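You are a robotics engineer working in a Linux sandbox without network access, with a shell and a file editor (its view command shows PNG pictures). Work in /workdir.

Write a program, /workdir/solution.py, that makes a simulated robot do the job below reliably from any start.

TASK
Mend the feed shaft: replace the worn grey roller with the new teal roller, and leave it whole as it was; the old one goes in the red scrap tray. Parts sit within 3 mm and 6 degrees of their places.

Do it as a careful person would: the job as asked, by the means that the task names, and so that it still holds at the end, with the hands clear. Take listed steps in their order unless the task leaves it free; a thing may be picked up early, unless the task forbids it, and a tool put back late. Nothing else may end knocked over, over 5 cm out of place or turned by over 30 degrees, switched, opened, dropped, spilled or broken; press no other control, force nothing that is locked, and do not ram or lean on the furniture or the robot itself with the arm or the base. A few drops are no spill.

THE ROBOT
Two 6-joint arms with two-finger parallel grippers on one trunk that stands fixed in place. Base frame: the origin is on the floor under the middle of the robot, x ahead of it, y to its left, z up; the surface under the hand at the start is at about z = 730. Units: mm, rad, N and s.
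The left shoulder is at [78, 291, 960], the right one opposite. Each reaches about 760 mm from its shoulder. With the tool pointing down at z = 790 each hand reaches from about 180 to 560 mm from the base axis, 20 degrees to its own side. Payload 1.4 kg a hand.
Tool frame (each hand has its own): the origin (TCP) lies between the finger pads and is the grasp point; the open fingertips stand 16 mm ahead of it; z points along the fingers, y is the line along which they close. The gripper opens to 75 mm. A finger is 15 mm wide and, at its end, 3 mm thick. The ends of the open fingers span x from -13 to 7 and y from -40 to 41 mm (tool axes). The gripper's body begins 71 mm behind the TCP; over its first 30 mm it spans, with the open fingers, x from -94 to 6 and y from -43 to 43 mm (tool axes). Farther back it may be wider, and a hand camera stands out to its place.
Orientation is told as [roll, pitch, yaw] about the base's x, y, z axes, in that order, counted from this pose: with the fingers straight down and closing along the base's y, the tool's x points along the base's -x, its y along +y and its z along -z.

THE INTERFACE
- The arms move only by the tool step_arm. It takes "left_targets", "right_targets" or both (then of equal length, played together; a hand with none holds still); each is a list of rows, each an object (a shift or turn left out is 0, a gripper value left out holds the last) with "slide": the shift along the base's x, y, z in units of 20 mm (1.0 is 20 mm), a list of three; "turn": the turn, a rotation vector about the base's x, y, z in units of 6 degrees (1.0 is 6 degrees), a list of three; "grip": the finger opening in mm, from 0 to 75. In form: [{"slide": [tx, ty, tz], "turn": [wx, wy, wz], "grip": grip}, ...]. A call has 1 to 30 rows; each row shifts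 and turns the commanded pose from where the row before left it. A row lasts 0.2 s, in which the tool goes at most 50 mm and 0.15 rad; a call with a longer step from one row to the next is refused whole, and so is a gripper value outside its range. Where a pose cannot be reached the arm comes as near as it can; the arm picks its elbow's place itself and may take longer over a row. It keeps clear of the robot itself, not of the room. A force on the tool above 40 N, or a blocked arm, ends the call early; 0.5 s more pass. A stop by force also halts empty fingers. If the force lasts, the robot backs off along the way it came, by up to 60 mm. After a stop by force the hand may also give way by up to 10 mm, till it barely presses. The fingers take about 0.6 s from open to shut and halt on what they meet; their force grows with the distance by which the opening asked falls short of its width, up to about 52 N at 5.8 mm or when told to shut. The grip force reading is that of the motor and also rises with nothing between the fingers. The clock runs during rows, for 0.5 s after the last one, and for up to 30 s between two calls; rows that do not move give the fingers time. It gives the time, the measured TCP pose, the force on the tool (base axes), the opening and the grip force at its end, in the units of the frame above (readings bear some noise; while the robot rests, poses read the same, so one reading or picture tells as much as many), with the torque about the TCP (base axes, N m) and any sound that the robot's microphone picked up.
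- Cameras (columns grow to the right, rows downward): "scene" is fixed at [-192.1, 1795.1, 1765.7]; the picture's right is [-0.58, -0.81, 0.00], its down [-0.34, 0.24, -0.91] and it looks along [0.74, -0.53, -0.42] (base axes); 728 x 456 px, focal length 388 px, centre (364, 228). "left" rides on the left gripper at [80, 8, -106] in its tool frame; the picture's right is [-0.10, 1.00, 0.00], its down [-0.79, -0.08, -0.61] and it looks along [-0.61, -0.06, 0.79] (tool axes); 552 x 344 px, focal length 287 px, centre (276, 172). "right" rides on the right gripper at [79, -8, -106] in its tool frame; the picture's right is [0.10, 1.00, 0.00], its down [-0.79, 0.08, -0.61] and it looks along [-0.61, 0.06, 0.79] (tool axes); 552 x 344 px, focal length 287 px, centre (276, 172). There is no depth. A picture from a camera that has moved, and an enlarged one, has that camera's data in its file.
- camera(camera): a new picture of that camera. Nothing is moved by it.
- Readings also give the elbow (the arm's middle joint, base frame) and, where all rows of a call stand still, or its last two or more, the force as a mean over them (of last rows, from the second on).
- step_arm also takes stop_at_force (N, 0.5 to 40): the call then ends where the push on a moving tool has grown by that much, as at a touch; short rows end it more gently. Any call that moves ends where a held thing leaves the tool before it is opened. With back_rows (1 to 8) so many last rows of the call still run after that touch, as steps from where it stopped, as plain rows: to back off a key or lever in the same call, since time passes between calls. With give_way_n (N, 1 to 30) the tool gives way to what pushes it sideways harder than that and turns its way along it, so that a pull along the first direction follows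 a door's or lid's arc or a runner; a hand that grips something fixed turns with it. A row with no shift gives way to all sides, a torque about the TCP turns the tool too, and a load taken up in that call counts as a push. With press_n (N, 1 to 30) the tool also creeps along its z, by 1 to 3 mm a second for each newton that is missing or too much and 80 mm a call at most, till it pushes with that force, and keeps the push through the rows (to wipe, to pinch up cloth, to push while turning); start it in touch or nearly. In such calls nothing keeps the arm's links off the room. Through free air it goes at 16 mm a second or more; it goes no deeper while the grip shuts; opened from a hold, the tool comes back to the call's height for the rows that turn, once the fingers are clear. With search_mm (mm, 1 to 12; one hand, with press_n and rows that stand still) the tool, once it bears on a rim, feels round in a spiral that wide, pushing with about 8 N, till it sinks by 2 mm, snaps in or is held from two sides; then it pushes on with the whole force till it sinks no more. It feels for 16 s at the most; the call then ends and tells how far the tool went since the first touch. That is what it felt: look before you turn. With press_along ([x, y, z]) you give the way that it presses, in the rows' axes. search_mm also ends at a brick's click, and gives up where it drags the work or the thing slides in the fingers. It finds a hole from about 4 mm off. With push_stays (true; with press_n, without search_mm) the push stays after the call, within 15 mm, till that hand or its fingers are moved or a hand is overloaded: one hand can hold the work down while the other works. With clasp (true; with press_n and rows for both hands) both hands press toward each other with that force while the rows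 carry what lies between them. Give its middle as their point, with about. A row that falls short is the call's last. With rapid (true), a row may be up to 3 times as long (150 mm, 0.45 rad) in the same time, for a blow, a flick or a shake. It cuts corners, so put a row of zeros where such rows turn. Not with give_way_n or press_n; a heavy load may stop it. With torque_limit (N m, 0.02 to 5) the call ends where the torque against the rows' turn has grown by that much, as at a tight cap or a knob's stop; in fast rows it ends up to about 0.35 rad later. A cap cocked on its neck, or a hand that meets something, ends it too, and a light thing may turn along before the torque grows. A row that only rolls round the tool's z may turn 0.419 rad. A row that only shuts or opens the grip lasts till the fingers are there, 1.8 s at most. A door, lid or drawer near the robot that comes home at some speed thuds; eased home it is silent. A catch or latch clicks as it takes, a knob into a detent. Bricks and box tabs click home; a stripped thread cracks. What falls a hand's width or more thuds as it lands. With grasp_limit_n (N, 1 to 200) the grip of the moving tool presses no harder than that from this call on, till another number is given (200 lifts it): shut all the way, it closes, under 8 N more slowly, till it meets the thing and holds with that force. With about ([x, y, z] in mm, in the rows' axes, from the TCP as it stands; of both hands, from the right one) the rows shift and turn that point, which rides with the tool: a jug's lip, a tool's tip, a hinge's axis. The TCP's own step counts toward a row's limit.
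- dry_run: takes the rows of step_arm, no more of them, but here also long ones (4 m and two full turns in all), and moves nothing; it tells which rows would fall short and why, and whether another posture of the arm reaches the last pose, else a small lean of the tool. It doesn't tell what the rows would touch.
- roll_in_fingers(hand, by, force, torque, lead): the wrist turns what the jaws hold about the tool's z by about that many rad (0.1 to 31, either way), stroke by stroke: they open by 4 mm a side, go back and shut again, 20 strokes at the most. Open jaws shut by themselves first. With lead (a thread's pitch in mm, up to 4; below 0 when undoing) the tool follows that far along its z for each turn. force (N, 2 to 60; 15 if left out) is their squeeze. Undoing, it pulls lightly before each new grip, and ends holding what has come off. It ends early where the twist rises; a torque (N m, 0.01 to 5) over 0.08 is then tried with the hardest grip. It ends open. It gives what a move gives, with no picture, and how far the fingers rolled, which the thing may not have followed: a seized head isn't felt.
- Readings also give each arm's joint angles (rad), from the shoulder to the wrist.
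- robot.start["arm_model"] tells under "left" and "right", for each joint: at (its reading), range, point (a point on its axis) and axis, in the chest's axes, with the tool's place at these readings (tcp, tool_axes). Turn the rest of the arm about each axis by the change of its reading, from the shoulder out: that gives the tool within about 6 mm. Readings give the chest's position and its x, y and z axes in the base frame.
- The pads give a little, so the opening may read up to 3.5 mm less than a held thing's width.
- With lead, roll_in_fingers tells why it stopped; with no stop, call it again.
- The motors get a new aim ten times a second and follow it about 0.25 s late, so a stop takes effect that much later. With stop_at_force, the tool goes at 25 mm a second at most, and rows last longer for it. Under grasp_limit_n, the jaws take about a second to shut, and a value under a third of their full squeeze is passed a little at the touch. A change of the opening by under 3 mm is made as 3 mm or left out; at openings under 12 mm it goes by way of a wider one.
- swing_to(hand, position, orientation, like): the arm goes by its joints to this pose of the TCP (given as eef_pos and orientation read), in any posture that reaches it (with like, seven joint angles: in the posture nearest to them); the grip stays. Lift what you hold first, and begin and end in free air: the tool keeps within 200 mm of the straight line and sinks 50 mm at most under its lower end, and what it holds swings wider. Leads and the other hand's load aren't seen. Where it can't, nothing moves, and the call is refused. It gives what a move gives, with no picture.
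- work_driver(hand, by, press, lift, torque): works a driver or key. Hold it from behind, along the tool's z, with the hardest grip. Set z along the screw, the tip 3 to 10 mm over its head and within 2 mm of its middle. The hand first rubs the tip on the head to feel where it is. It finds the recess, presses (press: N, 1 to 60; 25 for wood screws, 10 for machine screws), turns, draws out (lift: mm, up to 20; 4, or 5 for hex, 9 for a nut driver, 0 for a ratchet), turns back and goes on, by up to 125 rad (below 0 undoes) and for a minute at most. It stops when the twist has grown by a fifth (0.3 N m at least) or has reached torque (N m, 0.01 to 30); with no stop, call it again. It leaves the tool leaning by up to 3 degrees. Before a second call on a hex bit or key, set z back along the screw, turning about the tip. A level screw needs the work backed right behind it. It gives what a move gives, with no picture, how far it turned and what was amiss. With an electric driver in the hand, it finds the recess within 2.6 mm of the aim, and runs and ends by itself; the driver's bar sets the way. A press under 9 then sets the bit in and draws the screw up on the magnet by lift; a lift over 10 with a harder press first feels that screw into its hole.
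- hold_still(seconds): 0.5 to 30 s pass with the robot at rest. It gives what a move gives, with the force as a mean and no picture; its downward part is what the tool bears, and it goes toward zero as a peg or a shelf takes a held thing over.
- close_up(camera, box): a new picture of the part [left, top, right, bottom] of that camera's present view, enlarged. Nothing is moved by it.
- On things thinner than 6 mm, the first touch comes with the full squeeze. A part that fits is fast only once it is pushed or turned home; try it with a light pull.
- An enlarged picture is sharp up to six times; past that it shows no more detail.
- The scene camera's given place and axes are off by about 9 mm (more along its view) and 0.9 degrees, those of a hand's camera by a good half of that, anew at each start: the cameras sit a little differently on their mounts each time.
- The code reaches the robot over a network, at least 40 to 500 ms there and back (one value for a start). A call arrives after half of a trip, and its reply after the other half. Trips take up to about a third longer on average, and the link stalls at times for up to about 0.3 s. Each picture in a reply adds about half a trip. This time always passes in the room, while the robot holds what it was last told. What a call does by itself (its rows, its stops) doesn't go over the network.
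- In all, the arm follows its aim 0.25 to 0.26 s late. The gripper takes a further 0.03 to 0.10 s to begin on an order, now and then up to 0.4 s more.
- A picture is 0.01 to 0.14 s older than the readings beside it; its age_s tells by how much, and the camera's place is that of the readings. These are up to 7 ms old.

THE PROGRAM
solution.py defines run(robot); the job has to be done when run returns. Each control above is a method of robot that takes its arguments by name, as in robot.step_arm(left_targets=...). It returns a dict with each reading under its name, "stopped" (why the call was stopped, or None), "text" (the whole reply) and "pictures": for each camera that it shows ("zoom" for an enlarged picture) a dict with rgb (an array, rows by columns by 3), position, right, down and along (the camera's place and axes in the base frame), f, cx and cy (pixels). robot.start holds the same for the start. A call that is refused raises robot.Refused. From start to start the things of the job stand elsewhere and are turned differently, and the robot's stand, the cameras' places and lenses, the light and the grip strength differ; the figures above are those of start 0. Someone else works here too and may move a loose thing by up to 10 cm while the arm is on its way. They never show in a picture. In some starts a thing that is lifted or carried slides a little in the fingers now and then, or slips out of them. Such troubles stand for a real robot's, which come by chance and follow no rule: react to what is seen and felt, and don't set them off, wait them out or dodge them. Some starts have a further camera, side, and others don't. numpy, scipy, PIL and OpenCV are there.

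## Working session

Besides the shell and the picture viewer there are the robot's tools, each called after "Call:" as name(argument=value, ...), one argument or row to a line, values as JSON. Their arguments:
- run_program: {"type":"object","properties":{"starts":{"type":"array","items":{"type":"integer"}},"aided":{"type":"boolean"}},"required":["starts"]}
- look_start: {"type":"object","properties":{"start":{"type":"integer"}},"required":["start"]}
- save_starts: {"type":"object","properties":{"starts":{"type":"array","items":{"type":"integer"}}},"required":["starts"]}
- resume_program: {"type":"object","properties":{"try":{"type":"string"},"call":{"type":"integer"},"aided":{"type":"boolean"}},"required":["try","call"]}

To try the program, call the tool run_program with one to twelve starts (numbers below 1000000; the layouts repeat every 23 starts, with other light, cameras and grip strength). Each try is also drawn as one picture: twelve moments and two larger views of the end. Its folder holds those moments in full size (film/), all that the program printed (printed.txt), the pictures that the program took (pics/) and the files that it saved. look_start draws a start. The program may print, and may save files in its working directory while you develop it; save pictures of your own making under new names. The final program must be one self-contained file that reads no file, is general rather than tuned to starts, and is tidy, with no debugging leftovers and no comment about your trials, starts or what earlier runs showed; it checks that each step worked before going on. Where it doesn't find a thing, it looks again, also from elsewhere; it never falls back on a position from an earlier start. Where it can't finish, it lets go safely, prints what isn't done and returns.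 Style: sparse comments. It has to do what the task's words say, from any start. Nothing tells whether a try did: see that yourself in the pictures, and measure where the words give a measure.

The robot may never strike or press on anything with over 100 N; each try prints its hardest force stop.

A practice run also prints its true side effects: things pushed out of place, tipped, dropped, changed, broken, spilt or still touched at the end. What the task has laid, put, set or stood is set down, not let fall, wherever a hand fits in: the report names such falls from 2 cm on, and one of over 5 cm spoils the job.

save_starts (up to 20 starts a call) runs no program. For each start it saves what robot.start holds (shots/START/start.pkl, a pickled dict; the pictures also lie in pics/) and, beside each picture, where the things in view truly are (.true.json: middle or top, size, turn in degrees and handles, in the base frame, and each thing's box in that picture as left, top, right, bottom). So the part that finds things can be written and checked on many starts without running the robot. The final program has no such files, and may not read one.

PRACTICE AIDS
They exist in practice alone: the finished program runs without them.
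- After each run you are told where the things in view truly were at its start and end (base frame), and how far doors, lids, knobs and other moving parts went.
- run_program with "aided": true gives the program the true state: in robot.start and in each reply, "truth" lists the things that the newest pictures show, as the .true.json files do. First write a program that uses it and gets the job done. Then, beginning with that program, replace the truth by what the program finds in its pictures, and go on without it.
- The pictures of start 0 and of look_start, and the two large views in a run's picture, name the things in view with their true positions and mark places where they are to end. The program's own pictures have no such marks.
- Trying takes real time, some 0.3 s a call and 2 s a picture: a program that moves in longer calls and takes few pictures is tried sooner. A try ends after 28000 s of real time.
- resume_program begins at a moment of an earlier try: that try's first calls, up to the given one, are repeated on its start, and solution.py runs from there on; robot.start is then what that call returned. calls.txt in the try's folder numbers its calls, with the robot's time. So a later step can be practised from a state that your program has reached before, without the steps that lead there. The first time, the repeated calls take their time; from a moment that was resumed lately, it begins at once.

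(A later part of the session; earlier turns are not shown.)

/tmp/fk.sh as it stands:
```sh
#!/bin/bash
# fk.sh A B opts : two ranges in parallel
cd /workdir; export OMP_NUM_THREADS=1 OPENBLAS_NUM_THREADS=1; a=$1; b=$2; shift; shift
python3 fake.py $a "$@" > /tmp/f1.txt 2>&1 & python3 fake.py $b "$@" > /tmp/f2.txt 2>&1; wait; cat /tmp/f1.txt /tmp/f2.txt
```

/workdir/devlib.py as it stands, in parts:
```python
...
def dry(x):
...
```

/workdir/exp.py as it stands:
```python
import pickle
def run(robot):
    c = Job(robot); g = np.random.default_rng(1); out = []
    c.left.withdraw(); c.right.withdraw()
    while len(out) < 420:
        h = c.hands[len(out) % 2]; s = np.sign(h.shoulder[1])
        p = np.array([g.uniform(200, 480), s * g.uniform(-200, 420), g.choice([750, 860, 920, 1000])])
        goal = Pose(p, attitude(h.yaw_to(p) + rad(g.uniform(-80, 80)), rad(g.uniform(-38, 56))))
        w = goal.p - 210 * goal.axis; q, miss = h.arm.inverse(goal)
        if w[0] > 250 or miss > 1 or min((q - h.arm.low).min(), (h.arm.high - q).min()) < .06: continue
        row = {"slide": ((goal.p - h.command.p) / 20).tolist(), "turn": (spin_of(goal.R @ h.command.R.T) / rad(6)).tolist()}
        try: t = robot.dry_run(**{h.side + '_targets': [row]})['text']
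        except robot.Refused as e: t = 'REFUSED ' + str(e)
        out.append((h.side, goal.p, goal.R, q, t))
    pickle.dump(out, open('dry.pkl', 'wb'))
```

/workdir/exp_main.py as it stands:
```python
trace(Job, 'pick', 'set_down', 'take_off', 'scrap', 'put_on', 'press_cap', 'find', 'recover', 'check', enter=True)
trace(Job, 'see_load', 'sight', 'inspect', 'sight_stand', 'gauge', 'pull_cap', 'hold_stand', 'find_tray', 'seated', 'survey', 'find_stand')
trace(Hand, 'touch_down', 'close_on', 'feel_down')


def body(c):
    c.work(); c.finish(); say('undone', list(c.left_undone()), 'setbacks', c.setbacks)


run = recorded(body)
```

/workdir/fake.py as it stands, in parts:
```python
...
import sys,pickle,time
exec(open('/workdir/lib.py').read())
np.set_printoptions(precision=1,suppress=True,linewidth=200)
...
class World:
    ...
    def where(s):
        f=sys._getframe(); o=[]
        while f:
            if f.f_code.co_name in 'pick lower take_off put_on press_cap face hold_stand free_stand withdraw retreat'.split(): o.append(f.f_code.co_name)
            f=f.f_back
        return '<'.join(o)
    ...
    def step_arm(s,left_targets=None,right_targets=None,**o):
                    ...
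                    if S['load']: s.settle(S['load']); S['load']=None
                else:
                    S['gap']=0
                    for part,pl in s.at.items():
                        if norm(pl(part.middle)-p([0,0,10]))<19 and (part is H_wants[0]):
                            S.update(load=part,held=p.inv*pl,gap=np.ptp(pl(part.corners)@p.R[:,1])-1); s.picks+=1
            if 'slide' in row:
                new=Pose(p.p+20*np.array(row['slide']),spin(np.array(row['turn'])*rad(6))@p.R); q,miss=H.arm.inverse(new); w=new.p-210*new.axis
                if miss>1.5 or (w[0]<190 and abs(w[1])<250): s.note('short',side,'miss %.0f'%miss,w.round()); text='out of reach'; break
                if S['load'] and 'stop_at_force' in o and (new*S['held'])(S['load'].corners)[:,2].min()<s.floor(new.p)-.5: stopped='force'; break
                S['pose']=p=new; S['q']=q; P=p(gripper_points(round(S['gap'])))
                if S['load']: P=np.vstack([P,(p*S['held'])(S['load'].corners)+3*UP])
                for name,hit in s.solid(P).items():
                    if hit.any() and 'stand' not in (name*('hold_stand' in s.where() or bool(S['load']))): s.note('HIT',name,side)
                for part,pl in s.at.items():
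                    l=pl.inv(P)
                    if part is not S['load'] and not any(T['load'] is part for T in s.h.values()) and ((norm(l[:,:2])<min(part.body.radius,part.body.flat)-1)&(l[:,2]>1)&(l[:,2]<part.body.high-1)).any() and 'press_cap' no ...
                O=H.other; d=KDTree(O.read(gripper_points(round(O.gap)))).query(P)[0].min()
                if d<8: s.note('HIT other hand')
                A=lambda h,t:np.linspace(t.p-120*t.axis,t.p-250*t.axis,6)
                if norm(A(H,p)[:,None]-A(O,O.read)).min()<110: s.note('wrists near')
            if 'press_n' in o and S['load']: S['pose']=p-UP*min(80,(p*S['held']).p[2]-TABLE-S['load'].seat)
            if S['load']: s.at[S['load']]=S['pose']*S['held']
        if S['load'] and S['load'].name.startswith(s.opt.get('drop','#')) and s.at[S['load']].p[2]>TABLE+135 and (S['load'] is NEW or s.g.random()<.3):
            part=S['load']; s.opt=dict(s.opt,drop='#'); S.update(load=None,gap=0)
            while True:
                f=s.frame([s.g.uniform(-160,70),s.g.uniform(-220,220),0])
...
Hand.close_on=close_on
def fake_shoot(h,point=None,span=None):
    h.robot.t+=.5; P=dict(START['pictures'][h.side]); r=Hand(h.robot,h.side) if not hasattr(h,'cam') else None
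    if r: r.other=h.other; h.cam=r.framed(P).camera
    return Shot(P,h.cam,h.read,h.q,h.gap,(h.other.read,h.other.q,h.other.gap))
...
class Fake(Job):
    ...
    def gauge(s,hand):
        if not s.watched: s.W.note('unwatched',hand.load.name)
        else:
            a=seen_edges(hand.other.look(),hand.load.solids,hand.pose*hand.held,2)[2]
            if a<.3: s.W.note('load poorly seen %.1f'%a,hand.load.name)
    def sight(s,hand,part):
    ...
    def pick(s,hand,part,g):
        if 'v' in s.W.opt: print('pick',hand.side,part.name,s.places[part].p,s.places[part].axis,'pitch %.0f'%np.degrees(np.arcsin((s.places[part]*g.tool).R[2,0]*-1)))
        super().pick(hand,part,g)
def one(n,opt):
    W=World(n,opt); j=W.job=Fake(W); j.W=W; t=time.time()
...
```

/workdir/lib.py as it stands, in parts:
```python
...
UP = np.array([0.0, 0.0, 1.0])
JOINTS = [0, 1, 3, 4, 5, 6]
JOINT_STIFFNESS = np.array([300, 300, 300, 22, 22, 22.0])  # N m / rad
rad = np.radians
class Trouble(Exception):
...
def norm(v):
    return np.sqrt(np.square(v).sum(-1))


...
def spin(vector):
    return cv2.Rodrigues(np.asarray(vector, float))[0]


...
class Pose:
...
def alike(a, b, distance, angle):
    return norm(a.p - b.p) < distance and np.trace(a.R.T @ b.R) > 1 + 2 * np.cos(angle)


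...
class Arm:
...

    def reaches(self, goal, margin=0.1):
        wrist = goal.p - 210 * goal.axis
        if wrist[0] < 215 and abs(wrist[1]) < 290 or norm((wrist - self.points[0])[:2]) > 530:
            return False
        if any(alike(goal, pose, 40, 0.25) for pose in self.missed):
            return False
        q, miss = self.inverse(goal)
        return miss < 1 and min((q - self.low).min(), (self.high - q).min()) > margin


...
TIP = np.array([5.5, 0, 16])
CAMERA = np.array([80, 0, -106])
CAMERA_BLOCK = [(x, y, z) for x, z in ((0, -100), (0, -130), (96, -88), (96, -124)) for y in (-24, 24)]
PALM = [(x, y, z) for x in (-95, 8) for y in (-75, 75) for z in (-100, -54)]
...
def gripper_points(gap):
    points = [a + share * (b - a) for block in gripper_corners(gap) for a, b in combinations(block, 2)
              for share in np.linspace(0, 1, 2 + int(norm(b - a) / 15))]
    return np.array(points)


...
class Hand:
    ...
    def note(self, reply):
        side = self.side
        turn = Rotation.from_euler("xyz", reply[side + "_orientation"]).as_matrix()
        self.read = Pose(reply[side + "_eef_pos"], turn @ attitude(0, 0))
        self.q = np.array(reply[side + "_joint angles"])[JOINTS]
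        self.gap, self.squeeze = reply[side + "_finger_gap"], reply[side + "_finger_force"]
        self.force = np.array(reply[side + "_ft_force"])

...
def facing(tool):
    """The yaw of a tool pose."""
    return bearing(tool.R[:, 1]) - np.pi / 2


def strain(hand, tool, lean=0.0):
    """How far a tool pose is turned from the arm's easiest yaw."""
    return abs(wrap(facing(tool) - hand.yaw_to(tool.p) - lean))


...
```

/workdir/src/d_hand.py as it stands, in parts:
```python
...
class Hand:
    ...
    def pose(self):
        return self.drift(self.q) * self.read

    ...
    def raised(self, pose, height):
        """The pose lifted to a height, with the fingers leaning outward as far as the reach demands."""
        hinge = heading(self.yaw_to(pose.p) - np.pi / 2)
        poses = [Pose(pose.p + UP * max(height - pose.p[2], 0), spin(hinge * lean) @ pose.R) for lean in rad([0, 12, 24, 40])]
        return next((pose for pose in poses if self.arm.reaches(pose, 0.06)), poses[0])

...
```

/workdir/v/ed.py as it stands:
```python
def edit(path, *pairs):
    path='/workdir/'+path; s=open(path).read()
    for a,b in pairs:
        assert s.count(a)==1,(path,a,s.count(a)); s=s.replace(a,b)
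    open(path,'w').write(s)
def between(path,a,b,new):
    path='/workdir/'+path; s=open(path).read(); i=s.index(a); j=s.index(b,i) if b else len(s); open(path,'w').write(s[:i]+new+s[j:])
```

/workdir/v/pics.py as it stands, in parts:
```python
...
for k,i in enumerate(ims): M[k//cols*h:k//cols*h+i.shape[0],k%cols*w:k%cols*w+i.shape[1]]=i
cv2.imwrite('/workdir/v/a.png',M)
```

Call:
run_program(
  starts=[2],
  aided=true,
)

```text
start 2: the program ran to its end; ended at 112 s after 422 calls; force stops 0; side effects: none; picture: runs/040_start2/film.png
truly, at the start (base frame, mm): feed shaft stand middle [419.0, -61.0, 792.0], turned -51.0 degrees; new teal roller middle [602.0, -52.0, 754.0], turned 120.0 degrees; shaft spacer middle [419.0, -61.0, 798.0], turned -51.0 degrees; feed roller middle [419.0, -61.0, 819.0], turned -51.0 degrees; drive gear middle [419.0, -61.0, 839.0], turned -51.0 degrees; retaining cap middle [419.0, -61.0, 854.0], turned -51.0 degrees; worn grey roller middle [422.0, -58.0, 775.0], turned -51.0 degrees; scrap top [302.0, 103.0, 734.0], turned -43.0 degrees; red scrap tray middle [302.0, 103.0, 746.0], turned -43.0 degrees; roller board middle [614.0, -139.0, 734.0], turned -32.0 degrees; feed shaft leaflet middle [674.0, 176.0, 863.0], turned -47.0 degrees
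truly, at the end (base frame, mm): feed shaft stand middle [419.0, -61.0, 792.0], turned -51.0 degrees; bronze bush middle [419.0, -61.0, 755.0], turned -51.0 degrees; new teal roller middle [602.0, -52.0, 754.0], turned 120.0 degrees; shaft spacer middle [419.0, -61.0, 798.0], turned -51.0 degrees; feed roller middle [419.0, -61.0, 819.0], turned -51.0 degrees; drive gear middle [419.0, -61.0, 839.0], turned -51.0 degrees; retaining cap middle [419.0, -61.0, 854.0], turned -51.0 degrees; worn grey roller middle [422.0, -58.0, 775.0], turned -51.0 degrees; scrap top [302.0, 103.0, 734.0], turned -43.0 degrees; red scrap tray middle [302.0, 103.0, 746.0], turned -43.0 degrees; school goods board middle [375.0, 304.0, 569.0], turned -45.0 degrees
```

```bash
cd /workdir && python3 - <<'E'
import pickle,re,numpy as np,glob,collections
D=pickle.load(open(sorted(glob.glob('runs/*/dry.pkl'))[-1],'rb'))
C=collections.Counter(re.sub(r'[-\d.]+','#',d[4])[:230].replace('left','S').replace('right','S') for d in D)
for k,v in C.most_common(8): print(v,repr(k))
E
```

```text
328 'every row is in reach'
60 "S hand would fall short: row # (row #: the arm would meet the robot's body; short by # mm and # rad; no clear posture reaches the last pose from here; it does with the tool turned by [#, #, #] rad about the base axes)"
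23 "S hand would fall short: row # (row #: the arm would meet the robot's body; short by # mm and # rad; another posture of the arm reaches the last pose)"
9 "S hand would fall short: row # (row #: the arm would meet the robot's body; short by # mm and # rad; no clear posture reaches the last pose from here)"
```

```bash
cd /workdir && cp exp_main.py exp.py && python3 - <<'E'
import pickle,re,glob
exec(open('lib.py').read())
import matplotlib; matplotlib.use('Agg')
E
python3 - <<'E'
import pickle,re,glob
exec(open('/workdir/lib.py').read())
D=pickle.load(open('/workdir/runs/040_start2/dry.pkl','rb'))
bad=np.array(['short' in d[4] for d in D]); P=np.array([d[1] for d in D]); R=np.array([d[2] for d in D]); S=np.array([1 if d[0]=='left' else -1 for d in D])
ims=[]
for back,xo in ((210,0),(270,0),(130,80)):
    W=P-back*R[:,:,2]+xo*R[:,:,0]
    for mode in (0,1):
        im=np.full((420,520,3),255,'u1')
        for k in range(0,400,50): cv2.line(im,(0,410-k),(520,410-k),(220,220,220)); cv2.putText(im,str(k),(0,408-k),0,.35,(0,0,0))
        for k in range(-200,600,100): x=int((k+200)*.65); cv2.line(im,(x,0),(x,420),(220,220,220)); cv2.putText(im,str(k if not mode else k+950),(x,418),0,.35,(0,0,0))
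        for w,b,s in zip(W,bad,S):
            cv2.circle(im,(int(((w[1]*s if not mode else w[2]-950)+200)*.65),int(410-w[0])),3,(0,0,255) if b else (0,160,0),-1)
        cv2.putText(im,f'back {back} xo {xo} '+('x vs |y|','x vs z')[mode],(150,14),0,.5,(0,0,0)); ims.append(im)
cv2.imwrite('/workdir/v/a.png',np.vstack([np.hstack(ims[0::2]),np.hstack(ims[1::2])]))
E
```

```text
Traceback (most recent call last):
  File "<stdin>", line 3, in <module>
ModuleNotFoundError: No module named 'matplotlib'
```

View /workdir/v/a.png

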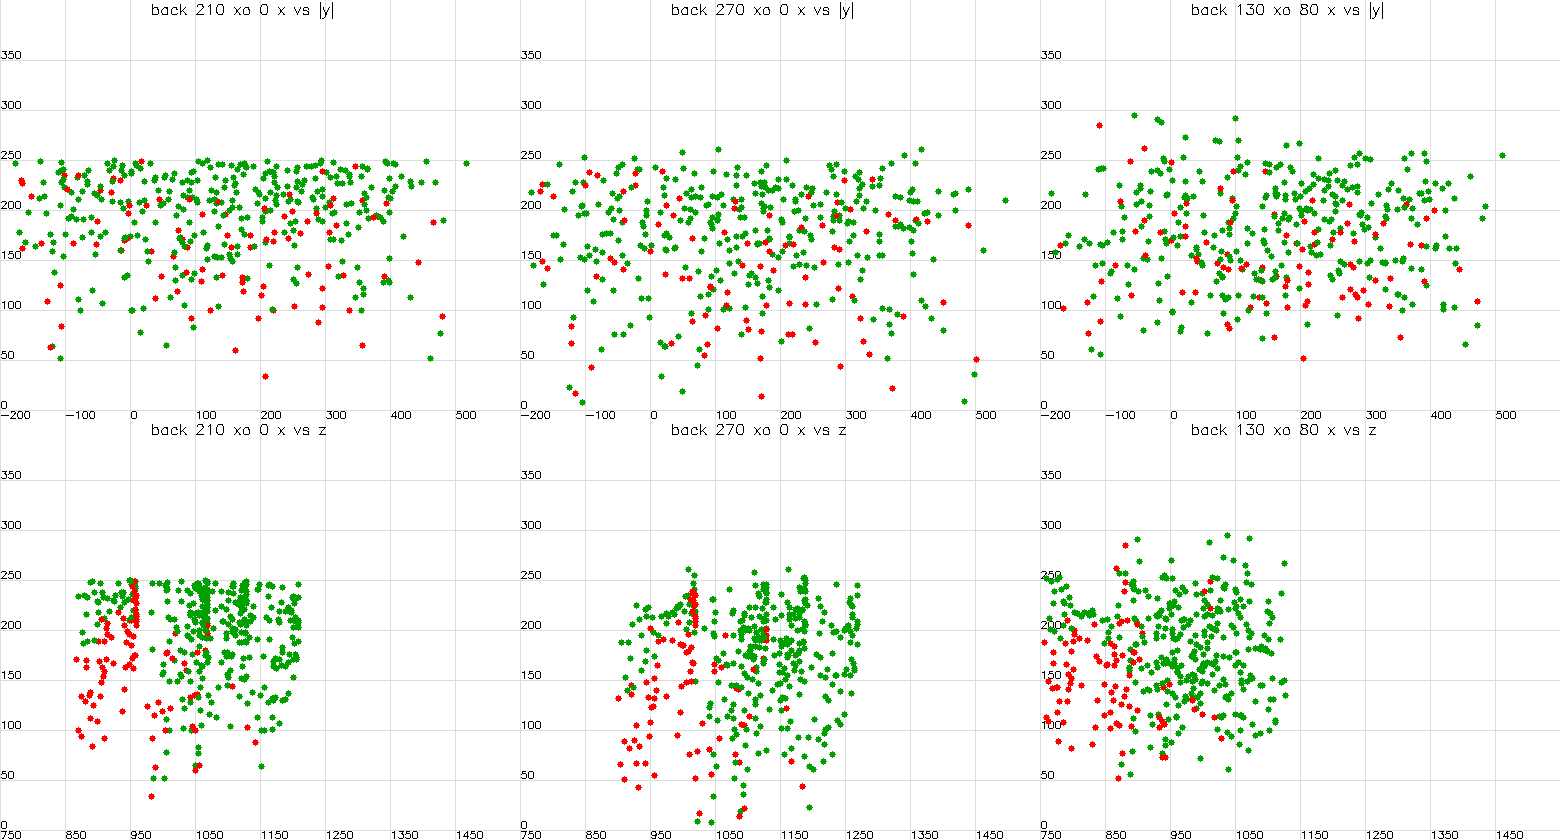

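```bash
cd /workdir && python3 - <<'E'
import pickle,re,glob
exec(open('/workdir/lib.py').read())
np.set_printoptions(precision=0,suppress=True,linewidth=200)
D=pickle.load(open('/workdir/runs/040_start2/dry.pkl','rb'))
bad=np.array(['short' in d[4] for d in D]); T=[Pose(d[1],d[2]) for d in D]; S=np.array([1 if d[0]=='left' else -1 for d in D])
G=np.array([t(gripper_points(75)) for t in T])
best=[]
for Z in range(740,1000,10):
    m=np.where(G[...,2]<Z,G[...,0],999).min(1)
    for X in range(100,300,5):
        p=m<X; best.append(((p!=bad).sum(),Z,X,(bad&~p).sum(),(p&~bad).sum()))
print(sorted(best)[:6])
_,Z,X,_,_=sorted(best)[0]; p=np.where(G[...,2]<Z,G[...,0],999).min(1)<X
for i in np.flatnonzero(p!=bad)[:60]:
    t=T[i]; w=t.p-210*t.axis; print('bad' if bad[i] else 'ok ',t.p*[1,S[i],1],'w',w*[1,S[i],1],'yaw %.0f pitch %.0f'%(np.degrees(facing(t))*S[i],np.degrees(np.arcsin(-t.R[2,0]))),np.degrees(D[i][3]),re.findall(r'short by ([\d.]+)',D[i][4]))
E
```

```text
[(np.int64(38), 850, 150, np.int64(33), np.int64(5)), (np.int64(39), 860, 150, np.int64(30), np.int64(9)), (np.int64(40), 850, 170, np.int64(22), np.int64(18)), (np.int64(41), 840, 175, np.int64(27), np.int64(14)), (np.int64(41), 840, 180, np.int64(25), np.int64(16)), (np.int64(41), 850, 155, np.int64(31), np.int64(10))]
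bad [205. 106. 860.] w [ 179.   74. 1066.] yaw 231 pitch -11 [ 69.   9. 126.  50. 100. -59.] ['10.0']
ok  [226. 397. 750.] w [249. 393. 959.] yaw -10 pitch -6 [-21.  23. 141.  22.  93. -31.] []
bad [332. 296. 750.] w [189. 273. 902.] yaw 9 pitch 44 [  5.  21. 167. -51. 100.  10.] ['71.0']
bad [206. 389. 860.] w [ 193.  380. 1069.] yaw 34 pitch 4 [-32. -10. 141.  44.  90.   2.] ['18.0']
bad [206. 387. 860.] w [ 134.  328. 1048.] yaw 39 pitch 26 [-29. -36. 158.  33.  95.  10.] ['68.0']
bad [ 205. -138.  860.] w [ 197.   -2. 1020.] yaw -86 pitch 40 [ 69.  24. 111.   7.  79. -14.] ['14.0']
bad [284.  14. 750.] w [248.  18. 957.] yaw -5 pitch 10 [ 50.  38. 110.  26.  97.  45.] ['14.0']
bad [213. 101. 920.] w [ 100.  220. 1051.] yaw -46 pitch 51 [ 57. -42. 157.  13.  98.   6.] ['147.0']
bad [233. 152. 860.] w [ 133.  174. 1043.] yaw -12 pitch 29 [ 47. -18. 150.  24. 106.  31.] ['99.0']
bad [309. 185. 750.] w [171.  80. 868.] yaw 37 pitch 56 [ 49.  29. 145.   0. 145.  83.] ['103.0']
bad [243. 356. 860.] w [ 177.  222. 1008.] yaw 64 pitch 45 [  9. -27. 158.  32. 133.  66.] ['55.0']
bad [289. 362. 750.] w [244. 347. 954.] yaw 18 pitch 13 [-15.  17. 146.   3.  91.   3.] ['14.0']
bad [ 223.  184. 1000.] w [ 103.  297. 1130.] yaw -43 pitch 52 [ 27. -56. 142.  43.  78. -10.] ['4.0']
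bad [ 289. -118.  750.] w [170.  -8. 883.] yaw -43 pitch 51 [ 66.  42. 121. -31. 108.  15.] ['185.0']
bad [ 241.  284. 1000.] w [  87.  290. 1143.] yaw -3 pitch 47 [  8. -56. 139.  50.  94.   4.] ['8.0']
ok  [236. -49. 750.] w [ 228. -133.  942.] yaw -96 pitch -24 [ 70.  74.  49.  79. 100. -24.] []
ok  [272. -44. 750.] w [ 231. -103.  947.] yaw -125 pitch -20 [ 70.  60.  74.  57. 106. -54.] []
bad [270. 282. 750.] w [206. 395. 916.] yaw -61 pitch 38 [-13.  13. 161.  -6.  54. -70.] ['60.0']
bad [332. 206. 750.] w [201. 208. 915.] yaw -1 pitch 38 [ 25.  19. 158. -33. 105.  19.] ['72.0']
bad [ 265. -167.  750.] w [ 229. -168.  957.] yaw 1 pitch 10 [65. 69. 49. 58. 99. 65.] ['56.0']
bad [204. 287. 860.] w [ 197.  287. 1070.] yaw 7 pitch 2 [  3. -14. 145.  47.  90.   9.] ['47.0']
bad [201. 390. 920.] w [ 103.  253. 1046.] yaw 55 pitch 53 [ -2. -64. 159.  46. 129.  38.] ['53.0']
bad [315.   8. 750.] w [218. -28. 932.] yaw 20 pitch 30 [ 55.  39. 110.  23. 119.  73.] ['83.0']
bad [318. -15. 750.] w [189. -50. 911.] yaw 15 pitch 40 [ 61.  41. 109.  19. 128.  72.] ['125.0']
bad [242. 396. 920.] w [ 136.  274. 1053.] yaw 49 pitch 51 [-10. -51. 158.  30. 119.  27.] ['34.0']
bad [253. 334. 860.] w [ 100.  337. 1004.] yaw -1 pitch 47 [-19. -52. 170.  17.  75. -14.] ['52.0']
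bad [222. 135. 920.] w [  60.  163. 1051.] yaw -10 pitch 52 [ 68. -34. 151.  29. 132.  45.] ['120.0']
bad [222. 361. 920.] w [ 144.  306. 1107.] yaw 35 pitch 27 [-17. -39. 145.  48.  98.  17.] ['19.0']
bad [227. 197. 860.] w [ 121.  296. 1013.] yaw -43 pitch 43 [ 24. -47. 168.  18.  77. -14.] ['97.0']
ok  [ 204. -117.  860.] w [  51. -106. 1003.] yaw -4 pitch 47 [ 83.  34.  93.  41. 136.  74.] []
bad [218. 406. 860.] w [ 177.  262. 1007.] yaw 74 pitch 46 [ -9. -33. 161.  28. 130.  56.] ['76.0']
bad [204. 107. 860.] w [ 171.  244. 1016.] yaw -77 pitch 42 [ 43. -25. 159.   9.  68. -26.] ['6.0']
bad [217. 308. 860.] w [ 205.  309. 1070.] yaw -5 pitch 3 [ -1. -13. 144.  46.  90.  -7.] ['24.0']
ok  [201. 386. 860.] w [ 52. 462. 987.] yaw -27 pitch 53 [ -71.  -16.  155.   51.   38. -103.] []
bad [216. 306. 920.] w [  64.  358. 1056.] yaw -19 pitch 50 [-31. -65. 158.  50.  54. -37.] ['26.0']
bad [271. 286. 750.] w [239. 296. 957.] yaw -18 pitch 9 [  5.  16. 148.   7.  88. -13.] ['15.0']
bad [244. -45. 750.] w [211.  91. 906.] yaw -76 pitch 42 [ 58.  31. 137. -29.  78. -13.] ['134.0']
bad [238. 361. 860.] w [ 178.  307. 1054.] yaw 42 pitch 23 [-16. -25. 152.  32. 100.  24.] ['39.0']
```

```bash
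cd /workdir && python3 - <<'E'
import pickle,re,glob
exec(open('/workdir/lib.py').read())
np.set_printoptions(precision=0,suppress=True,linewidth=200)
D=pickle.load(open('/workdir/runs/040_start2/dry.pkl','rb'))
bad=np.array(['short' in d[4] for d in D]); T=[Pose(d[1],d[2]) for d in D]; S=np.array([1 if d[0]=='left' else -1 for d in D])
C=np.array([t([[80,0,-106],[0,0,-210],[0,0,0]]) for t in T])*np.c_[0*S+1,S,0*S+1][:,None]
best=[]
for Z in range(860,1000,20):
  for X in range(150,260,10):
    for Z2 in (980,1020,1060,1100):
      for r in range(100,220,10):
        for X3 in (0,120,150,180):
          cam=C[:,0]; w=C[:,1]
          p=(cam[:,0]<X)&(cam[:,2]<Z)|(norm(cam[:,:2]-[60,300])<r)&(cam[:,2]<Z2)|(w[:,0]<X3)
          best.append((4*(bad&~p).sum()+(p&~bad).sum(),Z,X,Z2,r,X3,(bad&~p).sum(),(p&~bad).sum()))
print(np.array(sorted(best)[:8]))
_,Z,X,Z2,r,X3,_,_=sorted(best)[0]
p=(cam[:,0]<X)&(cam[:,2]<Z)|(norm(cam[:,:2]-[60,300])<r)&(cam[:,2]<Z2)|(w[:,0]<X3)
for i in np.flatnonzero(bad&~p):
    t=T[i]; print(C[i,2],'cam',C[i,0],'w',C[i,1],'yaw %.0f pitch %.0f'%(np.degrees(facing(t))*S[i],np.degrees(np.arcsin(-t.R[2,0]))),np.degrees(D[i][3]),re.findall(r'short by ([\d.]+)',D[i][4]),'another' in D[i][4])
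old=(w[:,0]<215)&(abs(w[:,1])<290); print('old rule: missed',(bad&~old).sum(),'needless',(old&~bad).sum())
E
```

```text
[[  76  880  210 1020  100    0   13   24]
 [  77  900  210 1020  100    0   11   33]
 [  80  880  210  980  100  120   11   36]
 [  80  880  210 1020  140    0   10   40]
 [  81  880  210  980  100    0   15   21]
 [  81  880  210 1020  110    0   13   29]
 [  81  880  210 1060  100    0   13   29]
 [  81  880  220 1020  100    0   12   33]]
[205. 106. 860.] cam [241. 151. 979.] w [ 179.   74. 1066.] yaw 231 pitch -11 [ 69.   9. 126.  50. 100. -59.] ['10.0'] False
[ 229. -162.  750.] cam [ 285. -108.  858.] w [ 226. -165.  960.] yaw -136 pitch -1 [ 75.  71.  47.  63.  91. -61.] ['153.0'] False
[ 205. -138.  860.] cam [197.  -9. 889.] w [ 197.   -2. 1020.] yaw -86 pitch 40 [ 69.  24. 111.   7.  79. -14.] ['14.0'] False
[213. 101. 920.] cam [122. 197. 923.] w [ 100.  220. 1051.] yaw -46 pitch 51 [ 57. -42. 157.  13.  98.   6.] ['147.0'] True
[224.  80. 860.] cam [229.  88. 992.] w [ 159.  -14. 1036.] yaw 235 pitch -33 [ 74.  31. 107.  64. 115. -45.] ['16.0'] False
[253. -57. 860.] cam [258. -52. 993.] w [ 166. -136. 1034.] yaw -138 pitch -34 [ 78.  55.  65.  79. 119. -55.] ['33.0'] False
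[233. 152. 860.] cam [114. 178. 913.] w [ 133.  174. 1043.] yaw -12 pitch 29 [ 47. -18. 150.  24. 106.  31.] ['99.0'] True
[ 222. -129.  750.] cam [260. -42. 843.] w [ 234. -101.  958.] yaw 247 pitch 8 [ 71.  56.  74.  44.  84. -42.] ['102.0'] False
[235. -74. 750.] cam [248.   2. 858.] w [234. -79. 960.] yaw -99 pitch -2 [ 68.  55.  78.  48.  91. -31.] ['17.0'] False
[222. 135. 920.] cam [ 91. 157. 923.] w [  60.  163. 1051.] yaw -10 pitch 52 [ 68. -34. 151.  29. 132.  45.] ['120.0'] True
[204. 107. 860.] cam [174. 234. 885.] w [ 171.  244. 1016.] yaw -77 pitch 42 [ 43. -25. 159.   9.  68. -26.] ['6.0'] False
[204.  25. 750.] cam [239.  97. 856.] w [204.  25. 960.] yaw -115 pitch -0 [ 68.  35. 117.  28.  90. -47.] ['128.0'] False
[244. -45. 750.] cam [213.  81. 775.] w [211.  91. 906.] yaw -76 pitch 42 [ 58.  31. 137. -29.  78. -13.] ['134.0'] True
old rule: missed 32 needless 146
```

```bash
cd /workdir && python3 - <<'E'
import sys; sys.path.insert(0,'/tmp')
from ed import *
edit('src/a_base.py',
('''    def reaches(self, goal, margin=0.1):
        wrist = goal.p - 210 * goal.axis
        if wrist[0] < 215 and abs(wrist[1]) < 290 or norm((wrist - self.points[0])[:2]) > 530:
            return False
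        if any(alike(goal, pose, 40, 0.25) for pose in self.missed):
            return False
''','''    def meets_body(self, goal, margin=0):
        camera, wrist = goal([CAMERA, WRIST])
        return (camera[0] < 205 + margin and camera[2] < 900 + margin or goal.p[0] < 230 + margin and goal.p[2] < 870
                or norm((camera - self.points[0])[:2]) < 115 + margin and camera[2] < 1020 or wrist[0] < 110 + margin)

    def reaches(self, goal, margin=0.1):
        if (self.meets_body(goal, 200 * margin) or norm((goal(WRIST) - self.points[0])[:2]) > 530
                or any(alike(goal, pose, 40, 0.25) for pose in self.missed)):
            return False
'''),
('''JOINTS = ''','''CAMERA, WRIST = np.array([80, 0, -106]), np.array([0, 0, -210])  # in tool axes
JOINTS = '''))
edit('src/b_shapes.py',('CAMERA = np.array([80, 0, -106])\n',''))
edit('fake.py',("(w[0]<190 and abs(w[1])<250)","H.arm.meets_body(new)"),
("if hit.any() and 'stand' not in (name*('hold_stand' in s.where() or bool(S['load']))): s.note","if hit.any() and 'stand' not in (name*(S['gap']==0 or bool(S['load']))): s.note"),
("def fake_shoot(","_aim=Hand.aim; Hand.aim=lambda h,g,push=0:_aim(h,g+(np.array(push)[2]>10)*20*UP if np.ndim(push) else g)\ndef fake_shoot("),
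("if a<.3: s.W.note('load poorly","if a<.2: s.W.note('load poorly"),
("if d<8: s.note('HIT other hand')","if d<8: s.note('HIT other hand %.0f'%d)"))
E
./build.sh devlib.py exp.py; python3 - <<'E'
import pickle
exec(open('/workdir/lib.py').read())
D=pickle.load(open('/workdir/runs/040_start2/dry.pkl','rb')); S=pickle.load(open('/workdir/shots/0/start.pkl','rb'))
class R: start=S
H={s:Hand(R,s) for s in ('left','right')}
bad=np.array(['short' in d[4] for d in D])
for m in (0,10,20):
    p=np.array([H[d[0]].arm.meets_body(Pose(d[1],d[2]),m) for d in D]); print(m,(bad&~p).sum(),(p&~bad).sum())
E
/tmp/fk.sh 0-9 10-19
```

```text
0 5 69
10 1 90
20 1 118
0 ok picks 10 calls 197 t 385 cpu 9 HIT other hand 5 @hold_stand<take_off; HIT other hand 3 @hold_stand<take_off; HIT other hand 4 @hold_stand<take_off; HIT other hand 2 @hold_stand<take_off; HIT other hand 5 @take_off
1 ok picks 11 calls 211 t 416 cpu 14 HIT other hand 6 @hold_stand<take_off; HIT other hand 3 @hold_stand<take_off; HIT other hand 7 @hold_stand<take_off; HIT other hand 5 @hold_stand<take_off; HIT other hand 4 @hold_stand<take_off; HIT other hand 4 @take_off; HIT other hand 7 @take_off
2 UNDONE picks 0 calls 154 t 282 cpu 7 short right miss 0 [ 196. -276. 1141.] @hold_stand<take_off; Setback: the right hand didn't get where it should*12
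3 UNDONE picks 65 calls 906 t 1558 cpu 256 HIT other hand 3 @hold_stand<take_off; HIT other hand 5 @hold_stand<take_off; HIT other hand 7 @hold_stand<take_off; HIT other hand 6 @hold_stand<take_off; HIT other hand 4 @hold_stand<take_off; HIT other hand 6 @take_off; Setback: the new teal roller can't be taken the right way round*12
4 ok picks 11 calls 209 t 412 cpu 10 HIT other hand 7 @hold_stand<take_off; HIT other hand 6 @hold_stand<take_off; HIT other hand 2 @hold_stand<take_off; HIT other hand 1 @hold_stand<take_off; HIT other hand 3 @hold_stand<take_off; HIT other hand 5 @hold_stand<take_off; HIT other hand 5 @take_off; HIT other hand 8 @take_off
5 ok picks 11 calls 211 t 416 cpu 9 HIT other hand 5 @hold_stand<take_off; HIT other hand 4 @hold_stand<take_off; HIT other hand 2 @hold_stand<take_off; HIT other hand 6 @hold_stand<take_off; HIT other hand 7 @hold_stand<take_off; HIT other hand 7 @take_off; HIT leaflet right @pick<pick; HIT other hand 2 @lower; HIT other hand 1 @lower; HIT other hand 3 @withdraw<pick<pick; HIT other hand 2 @withdraw<pick<pick; HIT other hand 1 @withdraw<pick<pick; HIT other hand 5 @withdraw<pick<pick
6 ok picks 10 calls 198 t 388 cpu 8 HIT other hand 4 @hold_stand<take_off; HIT other hand 6 @hold_stand<take_off; HIT other hand 5 @hold_stand<take_off; HIT other hand 2 @hold_stand<take_off; HIT other hand 3 @hold_stand<take_off; HIT other hand 4 @take_off; HIT other hand 5 @take_off
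7 UNDONE picks 65 calls 885 t 1456 cpu 186 HIT other hand 3 @hold_stand<take_off; HIT other hand 5 @hold_stand<take_off; HIT other hand 7 @hold_stand<take_off; HIT other hand 6 @hold_stand<take_off; HIT other hand 4 @hold_stand<take_off; HIT other hand 2 @hold_stand<take_off; HIT other hand 1 @hold_stand<take_off; HIT other hand 4 @take_off; HIT other hand 5 @take_off; Setback: the new teal roller can't be taken the right way round*12
8 ok picks 11 calls 211 t 418 cpu 10 HIT other hand 3 @hold_stand<take_off; HIT other hand 5 @hold_stand<take_off; HIT other hand 7 @hold_stand<take_off
9 ok picks 14 calls 290 t 563 cpu 46 HIT other hand 3 @hold_stand<take_off; HIT other hand 5 @hold_stand<take_off; HIT other hand 6 @hold_stand<take_off; HIT other hand 7 @hold_stand<take_off; HIT other hand 4 @hold_stand<take_off; HIT other hand 6 @take_off; short left miss 0 [ 165.  276. 1137.] @lower; short left miss 0 [ 163.  275. 1139.] @lower; Setback: the left hand didn't get where it should*4; short left miss 0 [ 160.  265. 1139.] @lower; short left miss 0 [ 185.  306. 1143.] @lower; short left miss 0 [ 183.  306. 1144.] @lower; short left miss 0 [ 168.  271. 1140.] @lower; short left miss 0 [ 170.  272. 1140.] @lower; Se
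10 ok picks 11 calls 211 t 417 cpu 11 HIT other hand 4 @hold_stand<take_off; HIT other hand 3 @hold_stand<take_off; HIT other hand 5 @hold_stand<take_off; HIT other hand 6 @hold_stand<take_off; HIT other hand 2 @hold_stand<take_off; HIT other hand 4 @take_off; HIT other hand 5 @take_off
11 ok picks 11 calls 210 t 417 cpu 11 HIT other hand 3 @hold_stand<take_off; HIT other hand 5 @hold_stand<take_off; HIT other hand 7 @hold_stand<take_off; HIT other hand 1 @pick<pick; HIT other hand 1 @lower; HIT other hand 2 @pick<pick; HIT other hand 2 @put_on; HIT other hand 8 @put_on
12 ok picks 12 calls 234 t 460 cpu 11 HIT other hand 6 @hold_stand<take_off; HIT other hand 4 @hold_stand<take_off; HIT other hand 5 @hold_stand<take_off; HIT other hand 2 @hold_stand<take_off; HIT other hand 7 @hold_stand<take_off; HIT other hand 7 @take_off; HIT leaflet right @pick<pick; HIT other hand 3 @lower; HIT other hand 3 @withdraw<pick<pick; short right miss 0 [ 205. -254. 1136.] @put_on; Setback: the right hand didn't get where it should
13 ok picks 11 calls 219 t 434 cpu 10 HIT other hand 3 @hold_stand<take_off; HIT other hand 5 @hold_stand<take_off; HIT other hand 7 @hold_stand<take_off; short left miss 0 [ 177.  214. 1143.] @face; short left miss 0 [ 157.  265. 1143.] @lower; short left miss 0 [ 155.  265. 1144.] @lower; Setback: the left hand didn't get where it should; HIT other hand 6 @withdraw<pick<pick; HIT other hand 4 @withdraw<pick<pick; HIT other hand 7 @withdraw<pick<pick
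14 ok picks 11 calls 211 t 424 cpu 10 HIT other hand 6 @hold_stand<take_off; HIT other hand 3 @hold_stand<take_off; HIT other hand 7 @hold_stand<take_off; HIT other hand 5 @hold_stand<take_off; HIT other hand 4 @hold_stand<take_off; HIT other hand 4 @take_off; HIT other hand 7 @take_off
15 ok picks 11 calls 209 t 416 cpu 10 HIT other hand 4 @hold_stand<take_off; HIT other hand 5 @hold_stand<take_off; HIT other hand 3 @hold_stand<take_off; HIT other hand 2 @hold_stand<take_off; HIT other hand 4 @take_off; HIT other hand 6 @take_off
16 ok picks 11 calls 211 t 413 cpu 8 HIT other hand 8 @hold_stand<take_off; HIT other hand 5 @hold_stand<take_off; HIT other hand 3 @hold_stand<take_off; HIT other hand 4 @hold_stand<take_off; HIT other hand 7 @hold_stand<take_off; HIT other hand 4 @take_off; HIT other hand 7 @take_off
17 ok picks 11 calls 209 t 409 cpu 9 HIT other hand 5 @hold_stand<take_off; HIT other hand 3 @hold_stand<take_off; HIT other hand 6 @hold_stand<take_off; HIT other hand 4 @hold_stand<take_off; HIT other hand 7 @hold_stand<take_off; HIT other hand 8 @hold_stand<take_off; HIT other hand 5 @take_off; HIT other hand 7 @take_off; HIT other hand 3 @pick<pick; HIT other hand 6 @pick<pick; HIT other hand 6 @lower; HIT other hand 3 @lower; HIT other hand 8 @lower
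18 UNDONE picks 1 calls 97 t 146 cpu 3 HIT other hand 2 @hold_stand<take_off; HIT other hand 6 @hold_stand<take_off; HIT board right @hold_stand<take_off; HIT board right @take_off; HIT board right @free_stand<take_off; short right miss 0 [ 194. -265. 1140.] @withdraw<free_stand<take_off; Setback: the right hand didn't get where it should*14; short right miss 0 [ 194. -265. 1140.] @withdraw<face; short right miss 0 [ 194. -265. 1140.] @withdraw<lower; short right miss 0 [ 194. -265. 1140.] @withdraw
19 ok picks 10 calls 197 t 388 cpu 8 HIT other hand 7 @hold_stand<take_off; HIT other hand 5 @hold_stand<take_off; HIT other hand 3 @hold_stand<take_off; HIT other hand 4 @hold_stand<take_off; HIT other hand 4 @take_off; HIT other hand 7 @take_off; HIT leaflet left @lower
```

```bash
cd /workdir && python3 - <<'E'
import sys; sys.path.insert(0,'/tmp')
from ed import *
edit('src/d_hand.py',('''        poses = [Pose(pose.p + UP * max(height - pose.p[2], 0), spin(hinge * lean) @ pose.R) for lean in rad([0, 12, 24, 40])]
''','''        place = pose.p + UP * max(height - pose.p[2], 0)
        poses = [Pose(place, spin(hinge * lean) @ pose.R) for lean in rad([0, 12, -15, 24, -30, 40, -45])]
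'''),('with the fingers leaning outward as far','with the fingers leaning out or in as far'))
edit('fake.py',("if d<8: s.note('HIT other hand %.0f'%d)","if d<8 and 'take_off' not in s.where(): s.note('HIT other hand')"),
("        super().pick(hand,part,g)","        super().pick(hand,part,g)\n        if s.W.picks>int(s.W.opt.get('max',18)): s.setbacks=99; raise Trouble('too many')"),
("'pitch %.0f'%np.degrees(np.arcsin((s.places[part]*g.tool).R[2,0]*-1)))","'yaw %.0f pitch %.0f facing %.0f strain %.0f'%tuple(np.degrees([s.places[part].yaw,np.arcsin((s.places[part]*g.tool).R[2,0]*-1),facing(s.places[part]*g.tool),strain(hand,s.places[part]*g.tool)])))"),
("H.arm.meets_body(new)","H.arm.meets_body(new,-12)"))
E
./build.sh devlib.py exp.py; for n in 3 7 11 5; do python3 fake.py $n v max=9 | grep -v "spacer\|feed\|gear\|cap" | uniq | cut -c1-200; done
```

```text
pick right new teal roller [ 435. -288.  739.] [0. 0. 1.] yaw -116 pitch 36 facing -26 strain 29
pick right new teal roller [424.  65. 730.] [-0. -0.  1.] yaw -45 pitch 36 facing 45 strain 0
Setback: too many
3 UNDONE picks 10 calls 157 t 300 cpu 29 
pick right new teal roller [ 446. -215.  739.] [0. 0. 1.] yaw -16 pitch 25 facing 4 strain 9
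pick left new teal roller [386.  93. 730.] [0. 0. 1.] yaw -15 pitch 25 facing -35 strain 2
pick left new teal roller [386.  93. 730.] [0. 0. 1.] yaw 3 pitch 25 facing -17 strain 15
Setback: too many
7 UNDONE picks 10 calls 158 t 307 cpu 22 
pick left new teal roller [ 399. -255.  739.] [0. 0. 1.] yaw -98 pitch 45 facing -78 strain 20
   ! HIT other hand @pick<pick
   ! HIT other hand @lower
pick right new teal roller [310. 239. 730.] [0. 0. 1.] yaw -109 pitch 36 facing -267 strain 29
   ! HIT other hand @pick<pick
   ! HIT other hand @put_on
Setback: too many
11 UNDONE picks 10 calls 175 t 354 cpu 10 HIT other hand @pick<pick; HIT other hand @lower; HIT other hand @put_on
pick right new teal roller [ 584.8 -194.7  738.6] [ 0.4 -0.3  0.9] yaw 63 pitch 25 facing -35 strain 46
   ! HIT leaflet right @pick<pick
   ! HIT other hand @lower
pick left new teal roller [394. 290. 730.] [0.  0.1 1. ] yaw 158 pitch 36 facing -33 strain 32
   ! HIT other hand @withdraw<pick<pick
Setback: too many
5 UNDONE picks 10 calls 176 t 352 cpu 8 HIT leaflet right @pick<pick; HIT other hand @lower; HIT other hand @withdraw<pick<pick
```

```bash
cd /workdir && python3 - <<'E'
import cv2,glob,pickle,numpy as np
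ims=[]
for s in (5,12,9,19):
    S=pickle.load(open(f'shots/{s}/start.pkl','rb'))
    p=S['pictures']['scene']; A=np.array([p['right'],p['down'],p['along']]); l=A@(np.array([520,0,790])-p['position']); u=l[:2]/l[2]*p['f']+[p['cx'],p['cy']]
    im=cv2.getRectSubPix(p['rgb'][...,::-1].copy(),(200,125),tuple(map(float,u))); ims.append(cv2.resize(im,(480,300),interpolation=cv2.INTER_CUBIC))
    for k in ('left','right'): ims.append(cv2.resize(S['pictures'][k]['rgb'][::-1,::-1,::-1].copy(),(480,300)))
cv2.imwrite('v/a.png',np.vstack([np.hstack(ims[i:i+3]) for i in range(0,12,3)]))
E
```

```text
(no output)
```

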